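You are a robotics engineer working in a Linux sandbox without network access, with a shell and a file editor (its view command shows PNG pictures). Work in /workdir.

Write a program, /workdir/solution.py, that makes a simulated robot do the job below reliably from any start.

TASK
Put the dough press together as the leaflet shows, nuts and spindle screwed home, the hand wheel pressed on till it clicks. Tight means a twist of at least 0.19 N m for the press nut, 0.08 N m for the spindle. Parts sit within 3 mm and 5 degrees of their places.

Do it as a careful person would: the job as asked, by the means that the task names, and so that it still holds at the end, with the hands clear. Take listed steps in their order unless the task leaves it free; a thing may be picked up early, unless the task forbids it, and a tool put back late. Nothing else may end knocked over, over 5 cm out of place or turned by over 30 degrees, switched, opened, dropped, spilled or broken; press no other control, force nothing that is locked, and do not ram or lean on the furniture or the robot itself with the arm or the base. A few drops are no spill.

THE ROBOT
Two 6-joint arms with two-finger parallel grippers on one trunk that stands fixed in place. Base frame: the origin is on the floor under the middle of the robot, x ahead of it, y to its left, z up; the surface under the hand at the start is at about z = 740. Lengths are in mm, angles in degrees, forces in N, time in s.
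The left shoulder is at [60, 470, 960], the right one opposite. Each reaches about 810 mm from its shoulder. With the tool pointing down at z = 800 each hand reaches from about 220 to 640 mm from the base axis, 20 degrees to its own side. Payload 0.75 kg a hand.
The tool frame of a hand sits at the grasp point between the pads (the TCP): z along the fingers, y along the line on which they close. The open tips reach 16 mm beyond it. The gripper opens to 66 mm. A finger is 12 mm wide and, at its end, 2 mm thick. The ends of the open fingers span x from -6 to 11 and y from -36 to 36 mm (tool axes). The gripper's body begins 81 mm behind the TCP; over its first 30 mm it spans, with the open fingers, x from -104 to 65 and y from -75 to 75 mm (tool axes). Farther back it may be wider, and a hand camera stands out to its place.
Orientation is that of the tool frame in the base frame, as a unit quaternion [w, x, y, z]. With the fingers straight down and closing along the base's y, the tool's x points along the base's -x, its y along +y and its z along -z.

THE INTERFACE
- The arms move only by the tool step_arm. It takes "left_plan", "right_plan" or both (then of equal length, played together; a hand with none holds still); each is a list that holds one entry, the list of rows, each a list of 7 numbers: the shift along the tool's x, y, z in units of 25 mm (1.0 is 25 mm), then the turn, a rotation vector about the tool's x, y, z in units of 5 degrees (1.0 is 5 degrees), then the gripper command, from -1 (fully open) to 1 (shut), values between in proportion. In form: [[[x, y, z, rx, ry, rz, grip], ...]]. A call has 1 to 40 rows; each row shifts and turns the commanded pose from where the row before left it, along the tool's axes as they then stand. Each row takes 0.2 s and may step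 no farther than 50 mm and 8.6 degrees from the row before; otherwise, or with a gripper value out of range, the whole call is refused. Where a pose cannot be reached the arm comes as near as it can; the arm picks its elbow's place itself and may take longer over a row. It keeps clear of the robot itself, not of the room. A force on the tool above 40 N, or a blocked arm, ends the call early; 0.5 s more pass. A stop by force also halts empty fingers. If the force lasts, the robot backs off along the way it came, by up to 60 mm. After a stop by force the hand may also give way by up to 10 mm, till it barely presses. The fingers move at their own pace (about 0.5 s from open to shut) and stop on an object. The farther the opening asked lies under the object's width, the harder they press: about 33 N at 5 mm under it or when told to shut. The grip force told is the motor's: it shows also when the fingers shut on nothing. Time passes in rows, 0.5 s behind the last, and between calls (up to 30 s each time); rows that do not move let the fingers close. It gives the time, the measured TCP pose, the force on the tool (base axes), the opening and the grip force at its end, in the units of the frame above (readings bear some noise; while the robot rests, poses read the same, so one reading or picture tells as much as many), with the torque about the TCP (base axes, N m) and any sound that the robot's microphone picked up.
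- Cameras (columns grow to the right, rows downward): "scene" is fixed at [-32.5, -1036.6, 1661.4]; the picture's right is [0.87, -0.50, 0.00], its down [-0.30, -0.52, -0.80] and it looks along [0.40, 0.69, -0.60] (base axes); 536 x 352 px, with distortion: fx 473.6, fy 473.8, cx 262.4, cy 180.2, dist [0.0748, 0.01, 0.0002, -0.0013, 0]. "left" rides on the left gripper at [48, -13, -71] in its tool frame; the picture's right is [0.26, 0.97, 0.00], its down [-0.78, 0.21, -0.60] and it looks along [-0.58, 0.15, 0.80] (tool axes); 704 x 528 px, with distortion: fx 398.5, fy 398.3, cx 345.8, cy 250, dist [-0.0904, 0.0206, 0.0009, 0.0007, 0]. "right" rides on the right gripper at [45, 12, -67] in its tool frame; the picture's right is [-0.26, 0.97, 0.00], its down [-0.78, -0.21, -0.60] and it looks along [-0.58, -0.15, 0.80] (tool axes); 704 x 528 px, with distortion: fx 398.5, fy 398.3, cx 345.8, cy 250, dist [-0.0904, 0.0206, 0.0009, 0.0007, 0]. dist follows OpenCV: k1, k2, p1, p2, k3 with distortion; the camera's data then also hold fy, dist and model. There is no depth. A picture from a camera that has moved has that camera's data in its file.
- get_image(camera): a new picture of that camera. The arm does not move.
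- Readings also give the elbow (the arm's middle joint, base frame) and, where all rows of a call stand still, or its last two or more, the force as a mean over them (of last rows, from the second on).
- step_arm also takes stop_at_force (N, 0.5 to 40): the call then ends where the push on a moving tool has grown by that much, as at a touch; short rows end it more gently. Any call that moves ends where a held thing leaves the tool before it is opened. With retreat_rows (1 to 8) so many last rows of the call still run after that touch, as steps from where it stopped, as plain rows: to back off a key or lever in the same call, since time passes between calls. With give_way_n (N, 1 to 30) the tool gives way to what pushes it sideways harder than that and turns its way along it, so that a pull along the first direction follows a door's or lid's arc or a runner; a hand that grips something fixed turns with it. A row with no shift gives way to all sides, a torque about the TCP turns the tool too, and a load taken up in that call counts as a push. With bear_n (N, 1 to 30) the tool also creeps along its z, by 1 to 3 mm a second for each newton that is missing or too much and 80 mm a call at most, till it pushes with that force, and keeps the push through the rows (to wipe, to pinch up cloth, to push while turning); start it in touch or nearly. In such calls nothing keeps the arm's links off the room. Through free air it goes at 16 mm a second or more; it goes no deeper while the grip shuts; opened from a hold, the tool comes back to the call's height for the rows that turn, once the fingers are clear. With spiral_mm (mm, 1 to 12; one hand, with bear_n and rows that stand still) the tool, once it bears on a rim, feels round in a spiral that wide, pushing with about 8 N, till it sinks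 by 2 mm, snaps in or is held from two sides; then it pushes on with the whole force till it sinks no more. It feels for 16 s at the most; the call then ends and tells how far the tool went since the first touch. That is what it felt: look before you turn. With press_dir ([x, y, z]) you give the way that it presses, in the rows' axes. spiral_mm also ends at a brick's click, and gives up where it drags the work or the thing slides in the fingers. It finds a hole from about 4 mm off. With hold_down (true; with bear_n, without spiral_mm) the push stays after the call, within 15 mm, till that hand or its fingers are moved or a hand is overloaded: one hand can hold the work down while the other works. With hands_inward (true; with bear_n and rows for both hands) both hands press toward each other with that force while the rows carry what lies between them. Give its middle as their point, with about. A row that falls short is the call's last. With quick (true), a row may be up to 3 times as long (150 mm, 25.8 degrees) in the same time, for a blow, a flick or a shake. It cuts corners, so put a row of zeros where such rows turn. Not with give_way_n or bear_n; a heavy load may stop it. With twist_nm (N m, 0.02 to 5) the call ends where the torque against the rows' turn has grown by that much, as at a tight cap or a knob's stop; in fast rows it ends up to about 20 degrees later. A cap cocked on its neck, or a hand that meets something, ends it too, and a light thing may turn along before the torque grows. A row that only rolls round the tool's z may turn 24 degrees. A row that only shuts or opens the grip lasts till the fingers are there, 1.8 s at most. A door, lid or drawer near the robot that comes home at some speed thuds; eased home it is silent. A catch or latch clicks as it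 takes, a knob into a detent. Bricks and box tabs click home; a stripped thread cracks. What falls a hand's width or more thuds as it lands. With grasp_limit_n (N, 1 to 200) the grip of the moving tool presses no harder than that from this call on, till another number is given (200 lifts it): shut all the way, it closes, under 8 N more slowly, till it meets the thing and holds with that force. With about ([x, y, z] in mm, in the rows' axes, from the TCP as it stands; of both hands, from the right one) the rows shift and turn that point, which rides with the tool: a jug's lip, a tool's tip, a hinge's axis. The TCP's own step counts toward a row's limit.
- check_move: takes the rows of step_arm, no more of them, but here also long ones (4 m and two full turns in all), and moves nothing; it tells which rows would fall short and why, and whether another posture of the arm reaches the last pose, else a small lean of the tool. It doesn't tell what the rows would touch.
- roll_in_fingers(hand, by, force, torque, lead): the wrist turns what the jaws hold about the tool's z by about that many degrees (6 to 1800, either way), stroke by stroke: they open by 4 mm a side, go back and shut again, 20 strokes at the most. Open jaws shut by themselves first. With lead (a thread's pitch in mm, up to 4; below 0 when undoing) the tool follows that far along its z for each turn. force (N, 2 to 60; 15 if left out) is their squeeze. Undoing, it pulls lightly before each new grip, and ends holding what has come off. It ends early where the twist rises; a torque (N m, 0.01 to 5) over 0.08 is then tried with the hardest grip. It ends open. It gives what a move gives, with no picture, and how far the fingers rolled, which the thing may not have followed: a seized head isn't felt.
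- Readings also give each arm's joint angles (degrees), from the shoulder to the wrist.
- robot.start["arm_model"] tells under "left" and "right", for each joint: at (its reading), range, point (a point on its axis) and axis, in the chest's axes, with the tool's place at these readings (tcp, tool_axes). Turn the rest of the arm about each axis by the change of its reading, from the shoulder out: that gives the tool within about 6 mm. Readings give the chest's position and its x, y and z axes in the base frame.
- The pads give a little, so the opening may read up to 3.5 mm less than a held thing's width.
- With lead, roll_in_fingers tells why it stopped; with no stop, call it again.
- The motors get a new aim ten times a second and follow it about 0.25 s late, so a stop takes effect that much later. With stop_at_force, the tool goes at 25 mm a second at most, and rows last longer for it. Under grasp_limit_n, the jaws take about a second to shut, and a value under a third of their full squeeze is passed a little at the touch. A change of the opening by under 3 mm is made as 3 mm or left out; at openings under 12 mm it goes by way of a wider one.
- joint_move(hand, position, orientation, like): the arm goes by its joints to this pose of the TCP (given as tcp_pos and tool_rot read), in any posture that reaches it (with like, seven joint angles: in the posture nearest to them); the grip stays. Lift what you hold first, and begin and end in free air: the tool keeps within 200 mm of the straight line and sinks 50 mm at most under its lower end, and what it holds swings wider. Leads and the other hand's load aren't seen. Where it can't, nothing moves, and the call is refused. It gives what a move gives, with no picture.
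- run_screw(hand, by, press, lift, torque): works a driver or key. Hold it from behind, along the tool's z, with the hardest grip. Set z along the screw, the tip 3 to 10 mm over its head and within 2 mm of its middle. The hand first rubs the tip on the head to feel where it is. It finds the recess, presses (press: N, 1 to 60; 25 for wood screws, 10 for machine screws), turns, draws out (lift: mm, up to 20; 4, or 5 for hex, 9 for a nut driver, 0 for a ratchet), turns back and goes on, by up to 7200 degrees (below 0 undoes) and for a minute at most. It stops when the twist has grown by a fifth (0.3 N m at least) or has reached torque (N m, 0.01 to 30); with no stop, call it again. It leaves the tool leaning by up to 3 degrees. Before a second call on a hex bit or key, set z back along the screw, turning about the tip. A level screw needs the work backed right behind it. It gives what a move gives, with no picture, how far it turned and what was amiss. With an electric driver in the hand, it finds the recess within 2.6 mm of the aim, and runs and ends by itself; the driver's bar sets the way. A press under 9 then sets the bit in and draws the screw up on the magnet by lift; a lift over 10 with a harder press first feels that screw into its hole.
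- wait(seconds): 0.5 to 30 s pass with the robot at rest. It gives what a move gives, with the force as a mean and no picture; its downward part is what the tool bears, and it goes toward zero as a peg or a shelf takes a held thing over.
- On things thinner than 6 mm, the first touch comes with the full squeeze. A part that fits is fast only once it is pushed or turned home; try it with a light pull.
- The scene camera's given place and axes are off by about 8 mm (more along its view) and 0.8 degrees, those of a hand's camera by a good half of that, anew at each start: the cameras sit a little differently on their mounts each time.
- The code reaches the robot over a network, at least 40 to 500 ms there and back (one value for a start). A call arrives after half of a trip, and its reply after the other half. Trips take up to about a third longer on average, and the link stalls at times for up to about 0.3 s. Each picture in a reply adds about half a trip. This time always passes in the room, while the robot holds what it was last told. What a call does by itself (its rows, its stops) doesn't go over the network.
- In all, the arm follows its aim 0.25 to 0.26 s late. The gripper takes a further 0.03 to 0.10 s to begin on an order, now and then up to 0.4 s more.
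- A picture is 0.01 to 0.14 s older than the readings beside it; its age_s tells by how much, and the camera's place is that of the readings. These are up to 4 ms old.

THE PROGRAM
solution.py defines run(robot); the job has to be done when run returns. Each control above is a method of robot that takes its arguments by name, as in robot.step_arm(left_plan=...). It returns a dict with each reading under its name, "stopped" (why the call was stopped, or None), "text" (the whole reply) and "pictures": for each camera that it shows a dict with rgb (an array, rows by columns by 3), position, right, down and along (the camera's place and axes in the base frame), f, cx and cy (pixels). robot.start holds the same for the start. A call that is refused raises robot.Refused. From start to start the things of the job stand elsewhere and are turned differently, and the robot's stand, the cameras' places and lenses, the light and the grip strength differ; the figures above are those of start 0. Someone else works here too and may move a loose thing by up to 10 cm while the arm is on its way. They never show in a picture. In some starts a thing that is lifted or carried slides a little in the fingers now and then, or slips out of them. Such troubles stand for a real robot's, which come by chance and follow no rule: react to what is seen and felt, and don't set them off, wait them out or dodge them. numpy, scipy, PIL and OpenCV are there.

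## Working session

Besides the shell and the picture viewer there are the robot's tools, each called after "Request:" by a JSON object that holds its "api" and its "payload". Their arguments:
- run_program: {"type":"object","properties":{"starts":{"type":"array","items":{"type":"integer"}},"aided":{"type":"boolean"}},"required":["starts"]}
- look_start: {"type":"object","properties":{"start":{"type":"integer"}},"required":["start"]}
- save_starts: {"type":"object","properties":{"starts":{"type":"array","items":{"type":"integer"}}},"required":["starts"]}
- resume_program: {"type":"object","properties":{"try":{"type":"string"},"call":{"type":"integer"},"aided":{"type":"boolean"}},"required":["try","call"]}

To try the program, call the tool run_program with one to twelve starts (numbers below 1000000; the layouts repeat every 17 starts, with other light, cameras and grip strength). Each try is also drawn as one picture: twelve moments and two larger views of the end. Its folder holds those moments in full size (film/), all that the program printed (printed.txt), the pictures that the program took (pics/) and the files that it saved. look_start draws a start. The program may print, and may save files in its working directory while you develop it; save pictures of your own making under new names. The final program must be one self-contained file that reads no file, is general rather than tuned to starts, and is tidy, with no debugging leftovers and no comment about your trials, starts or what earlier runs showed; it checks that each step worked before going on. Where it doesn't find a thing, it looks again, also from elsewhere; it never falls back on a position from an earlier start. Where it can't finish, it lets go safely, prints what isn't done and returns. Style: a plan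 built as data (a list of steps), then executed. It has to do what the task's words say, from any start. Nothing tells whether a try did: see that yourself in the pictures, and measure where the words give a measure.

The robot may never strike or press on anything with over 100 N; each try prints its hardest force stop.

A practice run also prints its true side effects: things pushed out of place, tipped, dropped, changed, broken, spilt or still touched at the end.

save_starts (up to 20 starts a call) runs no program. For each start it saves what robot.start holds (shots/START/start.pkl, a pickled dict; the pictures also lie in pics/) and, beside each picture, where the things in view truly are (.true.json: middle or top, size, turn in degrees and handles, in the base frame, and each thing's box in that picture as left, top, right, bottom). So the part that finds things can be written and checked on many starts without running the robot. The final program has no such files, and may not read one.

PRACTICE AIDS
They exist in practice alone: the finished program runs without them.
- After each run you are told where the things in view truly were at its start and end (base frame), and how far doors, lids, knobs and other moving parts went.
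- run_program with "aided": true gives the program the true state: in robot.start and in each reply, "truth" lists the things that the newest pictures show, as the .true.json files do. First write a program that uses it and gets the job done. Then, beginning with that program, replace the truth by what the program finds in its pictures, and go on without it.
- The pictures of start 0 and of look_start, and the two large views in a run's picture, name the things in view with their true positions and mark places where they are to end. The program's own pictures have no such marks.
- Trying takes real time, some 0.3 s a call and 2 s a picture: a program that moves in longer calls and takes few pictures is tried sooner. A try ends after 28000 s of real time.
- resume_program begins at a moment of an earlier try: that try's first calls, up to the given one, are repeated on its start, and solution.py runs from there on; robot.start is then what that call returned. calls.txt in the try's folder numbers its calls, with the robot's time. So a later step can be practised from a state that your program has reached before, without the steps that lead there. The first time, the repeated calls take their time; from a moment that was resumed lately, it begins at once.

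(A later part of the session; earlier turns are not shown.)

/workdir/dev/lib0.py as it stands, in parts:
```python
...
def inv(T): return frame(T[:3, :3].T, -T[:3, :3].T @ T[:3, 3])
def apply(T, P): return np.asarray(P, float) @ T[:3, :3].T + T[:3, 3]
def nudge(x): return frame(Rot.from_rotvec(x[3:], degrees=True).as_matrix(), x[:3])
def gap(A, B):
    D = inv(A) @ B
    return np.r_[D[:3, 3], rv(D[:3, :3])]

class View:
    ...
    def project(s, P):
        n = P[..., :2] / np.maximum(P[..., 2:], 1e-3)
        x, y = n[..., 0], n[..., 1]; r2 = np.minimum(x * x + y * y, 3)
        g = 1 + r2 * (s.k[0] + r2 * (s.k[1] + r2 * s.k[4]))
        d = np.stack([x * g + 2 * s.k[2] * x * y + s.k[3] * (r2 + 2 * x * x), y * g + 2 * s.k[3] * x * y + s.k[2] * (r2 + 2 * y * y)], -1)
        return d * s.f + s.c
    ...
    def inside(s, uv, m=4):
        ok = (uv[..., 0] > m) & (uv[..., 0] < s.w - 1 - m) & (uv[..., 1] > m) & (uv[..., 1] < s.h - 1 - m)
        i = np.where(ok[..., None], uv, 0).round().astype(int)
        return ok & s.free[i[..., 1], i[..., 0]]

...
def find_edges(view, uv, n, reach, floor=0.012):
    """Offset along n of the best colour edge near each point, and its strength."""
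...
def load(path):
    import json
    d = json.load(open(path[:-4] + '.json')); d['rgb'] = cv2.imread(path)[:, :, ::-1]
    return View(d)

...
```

```bash
cd /workdir/dev; cat > c4.py <<'E'
from dims import *
np.set_printoptions(precision=2)
sets=pickle.load(open('fing.pkl','rb'))
names=['xa','za','xb','zb','y0','t','xc','yc','xd','yd','k','xe','ye']
f0=np.array([9,13,-1,13,0,1.5,20,12,-8,0,0.5,20,0])
def lines(f,g):
    xa,za,xb,zb,y0,t,xc,yc,xd,yd,k,xe,ye=f; L=[]
    for s in (-1,1):
        y=k*g
        L+=[((xa,s*(y+y0+t),za),(xc,s*(y+yc),-15)),((xa,s*(y+y0),za),(xb,s*(y+y0),zb)),((xb,s*(y+y0),zb),(xd,s*(y+yd),-30))]
    return np.array(L)
def contour(v):
    g=cv2.GaussianBlur(v.rgb,(0,0),0.8).astype(np.float32).mean(2)
    m=(g<75).astype(np.uint8); m=cv2.morphologyEx(m,cv2.MORPH_OPEN,np.ones((3,3)))
    n,l,st,_=cv2.connectedComponentsWithStats(m); m=np.isin(l,[i for i in range(1,n) if st[i,4]>15000]).astype(np.uint8)
    cs,_=cv2.findContours(m,cv2.RETR_EXTERNAL,cv2.CHAIN_APPROX_NONE); c=np.vstack(cs)[:,0].astype(float)
    return c[(c[:,0]>1)&(c[:,0]<702)&(c[:,1]<526)]
from scipy.spatial import cKDTree
data=[(i,View(p),g) for i,S in enumerate(sets) for p,g in S[3] if g>25]
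trees=[cKDTree(contour(v)) for _,v,_ in data]
ts=np.linspace(0.08,0.92,12)
def proj(x,i,v,g):
    X=nudge(x[13+6*i:19+6*i])@sets[i][2]; L=lines(x[:13],g); P=L[:,None,0]+ts[None,:,None]*(L[:,None,1]-L[:,None,0])
    uv=v.project(apply(inv(X),P)); t=np.gradient(uv,axis=1); t/=np.linalg.norm(t,axis=2,keepdims=True)
    return uv.reshape(-1,2),np.stack([t[...,1],-t[...,0]],-1).reshape(-1,2)
x=np.r_[f0,np.zeros(6*len(sets))]
for it,reach in enumerate([30,20,10,10,6,4,3,3,2,2]):
    obs=[]
    for (i,v,g),tr in zip(data,trees):
        uv,n=proj(x,i,v,g); ok=v.inside(uv)
        if it<5: d,j=tr.query(uv); q=tr.data[j]
        else: off,st=find_edges(v,uv,n,reach,0.05); q=uv+off[:,None]*n; ok&=st>0
        obs.append((q,n,ok))
    def res(x):
        r=[(((proj(x,i,v,g)[0]-q)*n).sum(1))[ok] for (i,v,g),(q,n,ok) in zip(data,obs)]
        return np.concatenate(r+[(x[:13]-f0)/10,(x[13:].reshape(-1,6)/[.3,.3,.3,.1,.1,1]).ravel()*2])
    r=least_squares(res,x,loss='cauchy',f_scale=reach*0.15,max_nfev=10); x=r.x
print(dict(zip(names,x[:13].round(2)))); print(x[13:].reshape(-1,6)); print('med',np.median(abs(r.fun)),np.percentile(abs(r.fun),90))
for i,S in enumerate(sets): X=nudge(x[13+6*i:19+6*i])@S[2]; print(S[:2],X[:3,3],gap(S[5],X))
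ims=[]
for i,v,g in data[0:3]+data[12:15]:
    im=(255*(v.rgb[:,:,::-1]/255.)**.5).astype(np.uint8).copy()
    for p in proj(x,i,v,g)[0]: cv2.circle(im,tuple(p.round().astype(int).tolist()),2,(0,0,255),-1)
    ims.append(im[100:,:])
cv2.imwrite('v.jpg',cv2.resize(np.vstack([np.hstack(ims[:3]),np.hstack(ims[3:])]),None,fx=.75,fy=.75))
E
python3 c4.py
```

```text
{'xa': np.float64(8.61), 'za': np.float64(14.42), 'xb': np.float64(-1.11), 'zb': np.float64(14.38), 'y0': np.float64(0.02), 't': np.float64(1.92), 'xc': np.float64(14.57), 'yc': np.float64(14.7), 'xd': np.float64(-16.68), 'yd': np.float64(4.27), 'k': np.float64(0.5), 'xe': np.float64(20.0), 'ye': np.float64(0.0)}
[[-0.25  0.92  1.19  0.11  0.   -0.09]
 [-0.44 -0.65 -0.01  0.01 -0.   -0.27]
 [-0.81  0.01 -0.68  0.12  0.01  0.23]
 [ 0.02  0.3   0.12  0.01 -0.    0.29]
 [-0.02  0.15 -0.36  0.   -0.    0.17]
 [ 0.14  0.08 -7.67 -0.01 -0.2   0.11]]
med 0.1143095239582477 0.36468967571326333
(7, 'left') [ 50.74 -12.64 -68.45] [ 1.13 -3.68  0.3  -0.55  0.11 -0.06]
(7, 'right') [ 53.21  12.62 -78.78] [-1.79  0.93 -9.23  0.22  0.35  0.08]
(13, 'right') [ 52.56  17.74 -74.03] [ 3.67 -2.2  -5.64 -0.33  0.15  0.41]
(10, 'right') [ 44.27  14.06 -68.33] [ 2.81  1.09  3.76 -0.16 -0.28 -0.04]
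(14, 'right') [ 40.57   5.41 -61.78] [-4.73  1.55 12.41  0.08 -0.2   0.08]
(14, 'left') [ 48.06 -18.8  -74.31] [-6.23  1.16 -3.42 -0.41 -0.03  0.32]
```

View /workdir/dev/v.jpg

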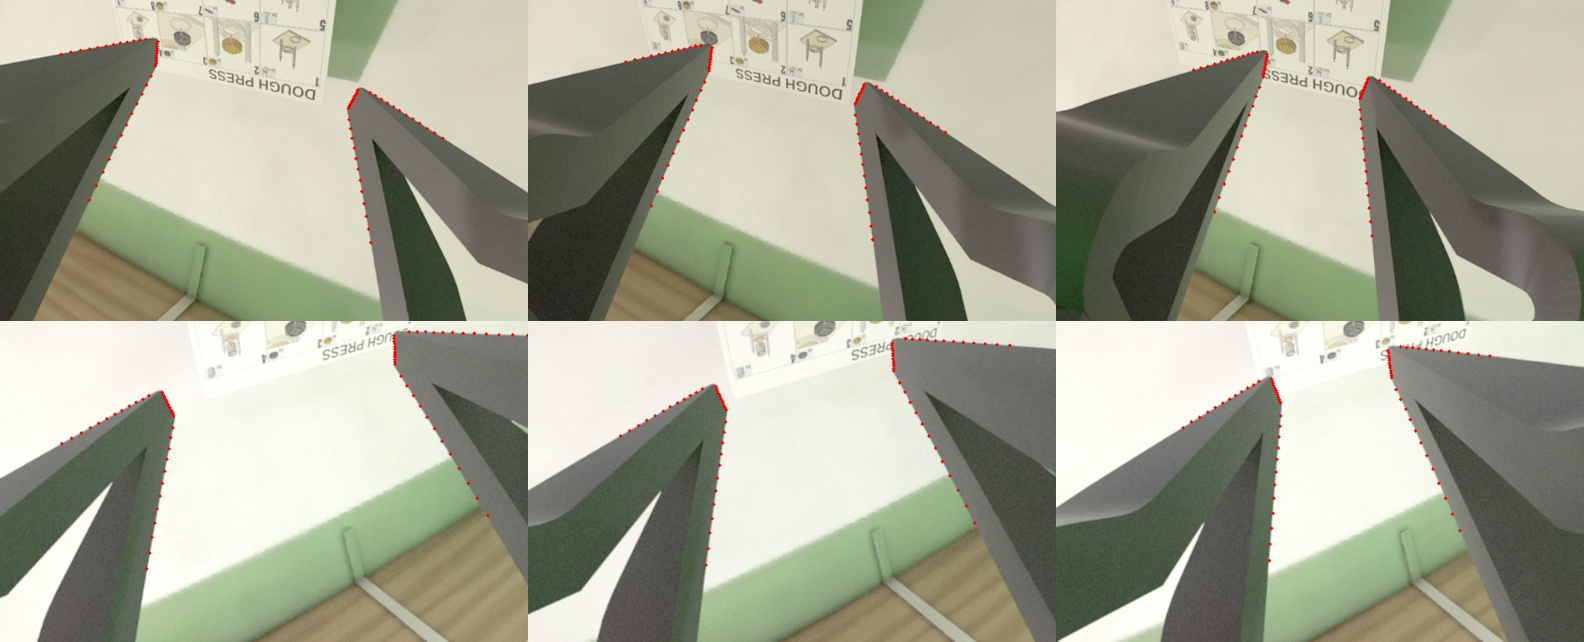

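```bash
cd /workdir; ls; ls dev runs; wc -l dev/*.py
```

```text
dev
pics
runs
shots
solution.py
start0
dev:
base.py
bot2.py
c1.py
c2.py
c3.py
c4.py
cal10.pkl
cal13.pkl
cal14.pkl
cal7.pkl
crop.py
dims.py
e2.py
e3.py
e4.py
e5.py
fing.pkl
g1.pkl
g1.py
g2.pkl
g2.py
kin.py
layouts.py
lib0.py
m_left.jpg
m_right.jpg
m_scene.jpg
mont.py
sheet.py
v.jpg
v2.jpg
vis.py

runs:
002_start1
003_start7
004_start7
005_start3
006_start12
006_start3
006_start7
007_start10
007_start13
007_start14
007_start7
   41 dev/base.py
   22 dev/bot2.py
   26 dev/c1.py
   32 dev/c2.py
   25 dev/c3.py
   45 dev/c4.py
   21 dev/crop.py
   38 dev/dims.py
   20 dev/e2.py
   24 dev/e3.py
   19 dev/e4.py
   41 dev/e5.py
   22 dev/g1.py
   13 dev/g2.py
   19 dev/kin.py
   12 dev/layouts.py
  229 dev/lib0.py
   10 dev/mont.py
   11 dev/sheet.py
  169 dev/vis.py
  839 total
```

```bash
cd /workdir/dev; cat base.py kin.py vis.py bot2.py
```

```text
import numpy as np, cv2, os, time, pickle
from scipy.spatial.transform import Rotation as Rot
np.set_printoptions(precision=1,suppress=True,linewidth=160)
def q2R(q): return Rot.from_quat([q[1],q[2],q[3],q[0]]).as_matrix()
def R2q(R):
    q=Rot.from_matrix(R).as_quat(); return [float(q[3]),float(q[0]),float(q[1]),float(q[2])]
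DOWN=np.diag([-1.,1,-1])
def Rz(a): return Rot.from_euler('z',a,degrees=True).as_matrix()
def Ry(a): return Rot.from_euler('y',a,degrees=True).as_matrix()
def Rx(a): return Rot.from_euler('x',a,degrees=True).as_matrix()
def rv(R): return np.degrees(Rot.from_matrix(R).as_rotvec())
def rows_to(p0,R0,p1,R1,g,mm=40,deg=8):
    r=Rot.from_matrix(R0.T@R1).as_rotvec()
    n=max(1,int(np.ceil(max(np.linalg.norm(p1-p0)/mm,np.degrees(np.linalg.norm(r))/deg))))
    rows=[];R=R0
    for i in range(n):
        rows.append([*(R.T@(p1-p0)/n/25),*(np.degrees(r)/n/5),g]); R=R@Rot.from_rotvec(r/n).as_matrix()
    return [[float(x) for x in r] for r in rows]
SH={'left':np.array([60,470,960.]),'right':np.array([60,-470,960.])}
def radial(h,p,pitch=0,roll=0):
    az=np.degrees(np.arctan2(p[1]-SH[h][1],p[0]-SH[h][0]))
    return Rz(az)@Ry(-pitch)@DOWN@Rz(roll)
class Bot:
    def __init__(s,robot): s.r=robot; s.last=robot.start; s.g={'left':-1,'right':-1}; s.log=[]; s.truth=robot.start.get('truth')
    def pose(s,h): return np.array(s.last[h+'_tcp_pos']),q2R(s.last[h+'_tool_rot'])
    def call(s,name,**k):
        r=getattr(s.r,name)(**k)
        if 'left_tcp_pos' in r: s.last=r
        if 'truth' in r: s.truth=r['truth']
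        s.log.append((name,k,r))
        return r
    def thing(s,n): return [t for t in s.truth if t['name']==n]
    def go(s,h,p,R,g=None,mm=40,deg=8,say=True,**k):
        if g is not None: s.g[h]=g
        p0,R0=s.pose(h);p=np.array(p,float)
        r=s.call('step_arm',**{h+'_plan':[rows_to(p0,R0,p,R,s.g[h],mm,deg)]},**k)
        p1,R1=s.pose(h)
        if say: print(len(s.log),h,'aim',p,'err',p1-p,'rot',rv(R1@R.T),r['stopped'],r['t'],'F',r[h+'_contact_force'],'gap',r[h+'_finger_gap'],'q',r[h+'_joint angles'])
        return r
    def shot(s,h): return s.call('get_image',camera=h)['pictures'][h]
    def save(s): pickle.dump((s.r.start,s.log),open('log.pkl','wb'))
UP=np.hypot(59.55,300.);UPA=np.degrees(np.arctan2(59.55,300.));FORE=300.;HAND=199.7
def fk(h,q):
    s=-1 if h=='left' else 1
    A=Rz(s*q[0]); e=SH[h]+A@Ry(q[1])@np.array([59.55,0,300.])
    B=A@Ry(q[1]+q[2]); w=e+B[:,2]*FORE
    R=B@Rz(s*q[3])@Ry(q[4])@Rz(s*q[5])
    return w+R[:,2]*HAND,R
def ik(h,p,R,near=None):
    s=-1 if h=='left' else 1
    w=p-R[:,2]*HAND-SH[h]; az=np.degrees(np.arctan2(w[1],w[0])); d=np.linalg.norm(w)
    if d>UP+FORE-0.01: return None
    pol=np.degrees(np.arctan2(np.hypot(w[0],w[1]),w[2]))
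    a=np.degrees(np.arccos((UP**2+d*d-FORE**2)/(2*UP*d))); bb=np.degrees(np.arccos((d*d-UP**2-FORE**2)/(2*UP*FORE)))
    q1=pol-a-UPA; q2=bb+UPA
    M=(Rz(az)@Ry(q1+q2)).T@R
    e=Rot.from_matrix(M).as_euler('ZYZ',degrees=True)
    if abs(e[0])>90: e=np.array([e[0]-np.sign(e[0])*180,-e[1],e[2]-np.sign(e[2])*180])
    return np.array([s*az,q1,q2,s*e[0],e[1],s*e[2]])
def q6(r,h): return np.delete(np.array(r[h+'_joint angles']),2)
def frame(R=np.eye(3), p=(0, 0, 0)):
    T = np.eye(4); T[:3, :3] = R; T[:3, 3] = p
    return T
def inv(T): return frame(T[:3, :3].T, -T[:3, :3].T @ T[:3, 3])
def apply(T, P): return np.asarray(P, float) @ T[:3, :3].T + T[:3, 3]
def nudge(x): return frame(Rot.from_rotvec(x[3:], degrees=True).as_matrix(), x[:3])
def gap(A, B):
    D = inv(A) @ B
    return np.r_[D[:3, 3], rv(D[:3, :3])]

class View:
    def __init__(s, pic):
        s.rgb = np.ascontiguousarray(pic['rgb'])
        s.h, s.w = s.rgb.shape[:2]
        s.f = np.array([pic['f'], pic.get('fy', pic['f'])]); s.c = np.array([pic['cx'], pic['cy']])
        s.k = np.asarray(pic.get('dist', np.zeros(5)), float)
        U, _, V = np.linalg.svd(np.c_[pic['right'], pic['down'], pic['along']])
        s.T = frame(U @ V, pic['position'])
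        s.tone = cv2.GaussianBlur(np.log(s.rgb.astype(np.float32) + 20), (0, 0), 0.7)
        s.free = np.ones((s.h, s.w), bool)
    def project(s, P):
        n = P[..., :2] / np.maximum(P[..., 2:], 1e-3)
        x, y = n[..., 0], n[..., 1]; r2 = np.minimum(x * x + y * y, 3)
        g = 1 + r2 * (s.k[0] + r2 * (s.k[1] + r2 * s.k[4]))
        d = np.stack([x * g + 2 * s.k[2] * x * y + s.k[3] * (r2 + 2 * x * x), y * g + 2 * s.k[3] * x * y + s.k[2] * (r2 + 2 * y * y)], -1)
        return d * s.f + s.c
    def rays(s, uv):
        K = np.array([[s.f[0], 0, s.c[0]], [0, s.f[1], s.c[1]], [0, 0, 1]])
        n = cv2.undistortPoints(np.asarray(uv, float).reshape(-1, 1, 2), K, s.k).reshape(-1, 2)
        return np.c_[n, np.ones(len(n))]
    def inside(s, uv, m=4):
        ok = (uv[..., 0] > m) & (uv[..., 0] < s.w - 1 - m) & (uv[..., 1] > m) & (uv[..., 1] < s.h - 1 - m)
        i = np.where(ok[..., None], uv, 0).round().astype(int)
        return ok & s.free[i[..., 1], i[..., 0]]

def sample(img, uv):
    sh = uv.shape[:-1]
    m = uv.reshape(sh[0], -1, 2).astype(np.float32)
    return cv2.remap(img, m[..., 0], m[..., 1], cv2.INTER_LINEAR, borderMode=cv2.BORDER_REPLICATE).reshape(*sh, -1)

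class Tube:
    """Upright tube; edges names which lines count: T/B outer top/bottom, t/b inner ones, S sides."""
    def __init__(s, r, z0, z1, hole=0, at=(0, 0), edges='TBStb', n=48):
        s.r, s.z0, s.z1, s.hole, s.at, s.edges, s.n = r, z0, z1, hole, np.array(at, float), edges, n
    def lines(s, eye):
        a = (np.arange(s.n) + 0.5) * 2 * np.pi / s.n; c = np.c_[np.cos(a), np.sin(a)]
        for key, r, z in (('T', s.r, s.z1), ('B', s.r, s.z0), ('t', s.hole, s.z1), ('b', s.hole, s.z0)):
            if key in s.edges and r > 0:
                yield np.c_[s.at + r * c, np.full(s.n, z)], np.c_[-c[:, 1], c[:, 0], np.zeros(s.n)]
        if 'S' in s.edges:
            d = eye[:2] - s.at; m = max(2, int(round(abs(s.z1 - s.z0) / 3 + 0.13)))
            m = getattr(s, 'm', m)
            for side in (-1, 1):
                b = np.arctan2(d[1], d[0]) + side * np.arccos(min(1, s.r / max(np.hypot(*d), 1e-6)))
                z = s.z0 + (np.arange(m) + 0.5) / m * (s.z1 - s.z0)
                yield np.c_[np.tile(s.at + s.r * np.array([np.cos(b), np.sin(b)]), (m, 1)), z], np.tile([0., 0, 1], (m, 1))
    def depth(s, P, D, grow):
        dz = np.where(abs(D[:, 2]) < 1e-9, 1e-9, D[:, 2])
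        za, zb = (s.z0 - grow - P[:, 2]) / dz, (s.z1 + grow - P[:, 2]) / dz
        lo, hi = np.maximum(np.minimum(za, zb), 0), np.minimum(np.maximum(za, zb), 1)
        o = P[:, :2] - s.at; A = np.maximum((D[:, :2] ** 2).sum(1), 1e-12); B = (o * D[:, :2]).sum(1); C = (o * o).sum(1)
        def within(r):
            h = np.sqrt(np.maximum(B * B - A * (C - r * r), 0))
            return np.maximum(np.minimum(hi, (h - B) / A) - np.maximum(lo, (-h - B) / A), 0)
        return within(s.r + grow) - (within(s.hole - grow) if s.hole > max(grow, 0) else 0)

class Box:
    """Upright box; edges: T/B top/bottom, S upright ones, x/y keeps only the level ones along that axis."""
    def __init__(s, lo, hi, edges='TBS', n=(20, 20, 2), trim=0.04):
        s.lo, s.hi, s.edges, s.n, s.trim = np.array(lo, float), np.array(hi, float), edges, n, trim
    def lines(s, eye):
        for ax in range(3):
            if (ax == 2 and 'S' not in s.edges) or (ax < 2 and 'yx'[ax] in s.edges): continue
            u, v = [k for k in range(3) if k != ax]
            for a in (s.lo, s.hi):
                for b, key in ((s.lo, 'B'), (s.hi, 'T')):
                    if ax < 2 and key not in s.edges: continue
                    t = s.trim + (1 - 2 * s.trim) * (np.arange(s.n[ax]) + 0.5) / s.n[ax]
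                    P = np.zeros((len(t), 3)); P[:, ax] = s.lo[ax] + t * (s.hi[ax] - s.lo[ax]); P[:, u] = a[u]; P[:, v] = b[v]
                    yield P, np.tile(np.eye(3)[ax], (len(t), 1))
    def depth(s, P, D, grow):
        D = np.where(abs(D) < 1e-9, 1e-9, D); a, b = (s.lo - grow - P) / D, (s.hi + grow - P) / D
        return np.maximum(np.minimum(np.maximum(a, b).min(1), 1) - np.maximum(np.minimum(a, b).max(1), 0), 0)

def hidden(model, P, eye, grow=-0.15):
    D = eye - P
    return sum(b.depth(P, D, grow) for b in model) > 1e-5
def outline(model, eye):
    L = [l for b in model for l in b.lines(eye)]
    return np.vstack([l[0] for l in L]), np.vstack([l[1] for l in L]), np.concatenate([np.full(len(l[0]), i) for i, l in enumerate(L)])
def seen_edges(view, model, T, others=()):
    eye = inv(T)[:3, 3]; P, D, ids = outline(model, eye)
    C = apply(T, P); uv = view.project(C)
    ok = (C[:, 2] > 15) & view.inside(uv)
    ok[ok] = ~hidden(model, P[ok], eye)
    for m, To in others:
        Ti = inv(To); ok[ok] = ~hidden(m, apply(Ti, C[ok]), Ti[:3, 3], 1.0)
    t = view.project(apply(T, P + 0.2 * D)) - uv; t /= np.maximum(np.linalg.norm(t, axis=1, keepdims=True), 1e-9)
    return P, uv, np.c_[t[:, 1], -t[:, 0]], ok, ids
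def find_edges(view, uv, n, reach, floor=0.012):
    """Offset along n of the best colour edge near each point, and its strength."""
    s = np.arange(-reach - 1.5, reach + 1.6, 0.5); t = np.c_[-n[:, 1], n[:, 0]]
    prof = sum(sample(view.tone, uv[:, None] + s[None, :, None] * n[:, None] + k * t[:, None]) for k in (-1.5, 0, 1.5)) / 3
    g = np.sqrt(((prof[:, 2:] - prof[:, :-2]) ** 2).mean(2)); s = s[1:-1]
    peak = (g[:, 1:-1] >= g[:, :-2]) & (g[:, 1:-1] > g[:, 2:]) & (g[:, 1:-1] > floor)
    mid = g[:, 1:-1]
    score = peak * mid / (mid + 0.06) * np.exp(-0.5 * (s[1:-1] / (0.6 * reach + 0.3)) ** 2)
    j = score.argmax(1); i = np.arange(len(j)); a, b, c = g[i, j], g[i, j + 1], g[i, j + 2]
    off = s[j + 1] + 0.25 * (a - c) / np.minimum(a - 2 * b + c, -1e-9)
    ok = score[i, j] > 0
    return np.where(ok, off, 0), np.where(ok, b, 0)
def draw(view, items, sc=2, box=None):
    im = cv2.resize(view.rgb[:, :, ::-1], None, fx=sc, fy=sc, interpolation=cv2.INTER_CUBIC)
    for k, (m, T) in enumerate(items):
        P, uv, n, ok, _ = seen_edges(view, m, T, items[:k] + items[k + 1:])
        for p in (uv[ok] + 0.5) * sc - 0.5: cv2.circle(im, tuple((p * 16).round().astype(int).tolist()), 16, [(0, 0, 255), (255, 0, 255), (0, 255, 0), (255, 255, 0)][k % 4], -1, cv2.LINE_AA, 4)
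    if box: im = im[box[1] * sc:box[3] * sc, box[0] * sc:box[2] * sc]
    return im
def load(path):
    import json
    d = json.load(open(path[:-4] + '.json')); d['rgb'] = cv2.imread(path)[:, :, ::-1]
    return View(d)

def edge_maps(view, width):
    """For eight directions, how near each pixel is to an edge that runs that way."""
    if not hasattr(view, 'far'):
        t = cv2.GaussianBlur(view.tone, (0, 0), 0.8)
        gx, gy = cv2.Sobel(t, cv2.CV_32F, 1, 0) / 8, cv2.Sobel(t, cv2.CV_32F, 0, 1) / 8
        xx, yy, xy = (gx * gx).mean(2), (gy * gy).mean(2), (gx * gy).mean(2)
        ang = 0.5 * np.arctan2(2 * xy, xx - yy); mag = np.sqrt(xx + yy)
        thin = cv2.Canny((mag * np.cos(ang) * 2e4).astype(np.int16), (mag * np.sin(ang) * 2e4).astype(np.int16), 160, 320, L2gradient=True) > 0
        thin &= view.free
        view.far = np.stack([cv2.distanceTransform((~(thin & (abs((ang - k * np.pi / 8 + np.pi / 2) % np.pi - np.pi / 2) < 0.3))).astype(np.uint8), cv2.DIST_L2, 3) for k in range(8)])
        view.near = {}
    if width not in view.near:
        e = np.exp(-0.5 * (np.minimum(view.far, 50) / width) ** 2)
        e -= 0.8 * np.stack([cv2.blur(k, (41, 41)) for k in e])
        view.near[width] = e * view.free
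    return view.near[width]
def edge_score(view, uv, n, width):
    e = edge_maps(view, width); k = np.round(np.arctan2(n[..., 1], n[..., 0]) * 8 / np.pi).astype(int) % 8
    ok = view.inside(uv, 1); i = np.where(ok[..., None], uv, 0).round().astype(int)
    return e[k, i[..., 1], i[..., 0]] * ok
def slide(view, model, T, span, width=3, others=()):
    """The best sideways shift (up to span pixels) of the model in the picture."""
    P, uv, n, ok, _ = seen_edges(view, model, T, others)
    if ok.sum() < 8: return T
    g = np.arange(-span, span + 1, width); g = g - g.mean(); d = np.stack(np.meshgrid(g, g), -1).reshape(-1, 2)
    k = np.flatnonzero(ok)[::max(1, ok.sum() // 200)]
    s = edge_score(view, uv[k] + d[:, None], n[k], width).mean(1) * (1 - 0.15 * (d * d).sum(1) / span ** 2)
    mid = uv[ok].mean(0); a, b = view.rays([mid, mid + d[s.argmax()]]); z = apply(T, P[ok])[:, 2].mean()
    return frame(p=(b - a) * z) @ T
def fit(view, model, T, sigma, reaches=(8, 5, 3, 2, 2), others=(), prior=None):
    """Pose of the model in the camera's frame from its edges; returns pose, share of edges met, their count, information."""
    prior = T if prior is None else prior; W = np.diag(1 / np.asarray(sigma, float)) if np.ndim(sigma) == 1 else sigma
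    H = W.T @ W
    for reach in reaches:
        P, uv, n, ok, _ = seen_edges(view, model, T, others)
        if ok.sum() < 8: return T, 0., 0, H
        P, uv, n = P[ok], uv[ok], n[ok]
        off, st = find_edges(view, uv, n, reach); aim = uv + off[:, None] * n; w0 = st / (st + 0.06)
        J = np.stack([((view.project(apply(T @ nudge(e * 0.01), P)) - uv) * n).sum(1) / 0.01 for e in np.eye(6)], 1)
        for c in (1, 0.7, 0.5, 0.5):
            r = ((aim - view.project(apply(T, P))) * n).sum(1); c = c * (0.45 * reach + 0.2)
            w = w0 / (1 + (r / c) ** 2) / (0.6 + 0.35 * reach) ** 2
            H = J.T @ (J * w[:, None]) + W.T @ W
            T = T @ nudge(np.linalg.solve(H, J.T @ (w * r) - W.T @ W @ gap(prior, T)))
    r = ((aim - view.project(apply(T, P))) * n).sum(1)
    return T, float((np.minimum(st / 0.04, 1) * np.exp(-0.5 * (r / 0.7) ** 2)).mean()), len(P), H
LOG=[]
def say(*a):
    with open('log.txt','a') as f: print(*a,file=f)
class B2(Bot):
    def __init__(s,robot):
        super().__init__(robot); s.cmd={h:s.pose(h) for h in SH}; s.known={}
        s.note()
    def note(s):
        for t in s.truth or []: s.known[t['name']]=t
    def mv(s,h,p,R,g=None,hold=0,mm=40,deg=8,tag='',**k):
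        if g is not None: s.g[h]=g
        g=s.g[h];p=np.array(p,float)
        rows=rows_to(*s.cmd[h],p,R,g,mm,deg)+[[0,0,0,0,0,0,g]]*hold
        for i in range(0,len(rows),40): r=s.call('step_arm',**{h+'_plan':[rows[i:i+40]]},**k)
        s.cmd[h]=(p,R); s.note(); s.rep(h,r,tag); return r
    def rep(s,h,r,tag=''):
        p,R=s.cmd[h];p1,R1=s.pose(h)
        say(len(s.log),tag,h,'cmd',p,'err',p1-p,'rot',rv(R1@R.T),r['stopped'],r['t'],'F',r[h+'_contact_force'],r[h+'_wrist_torque'],'gap',r[h+'_finger_gap'],r[h+'_gripper_force'])
        extra=[l for l in r['text'].split('\n') if not l.startswith(('t:','left_','right_','chest','left j','right j'))]
        if extra: say('    ',extra)
    def shot(s,h):
        r=s.call('get_image',camera=h); s.note(); return r['pictures'][h]
```

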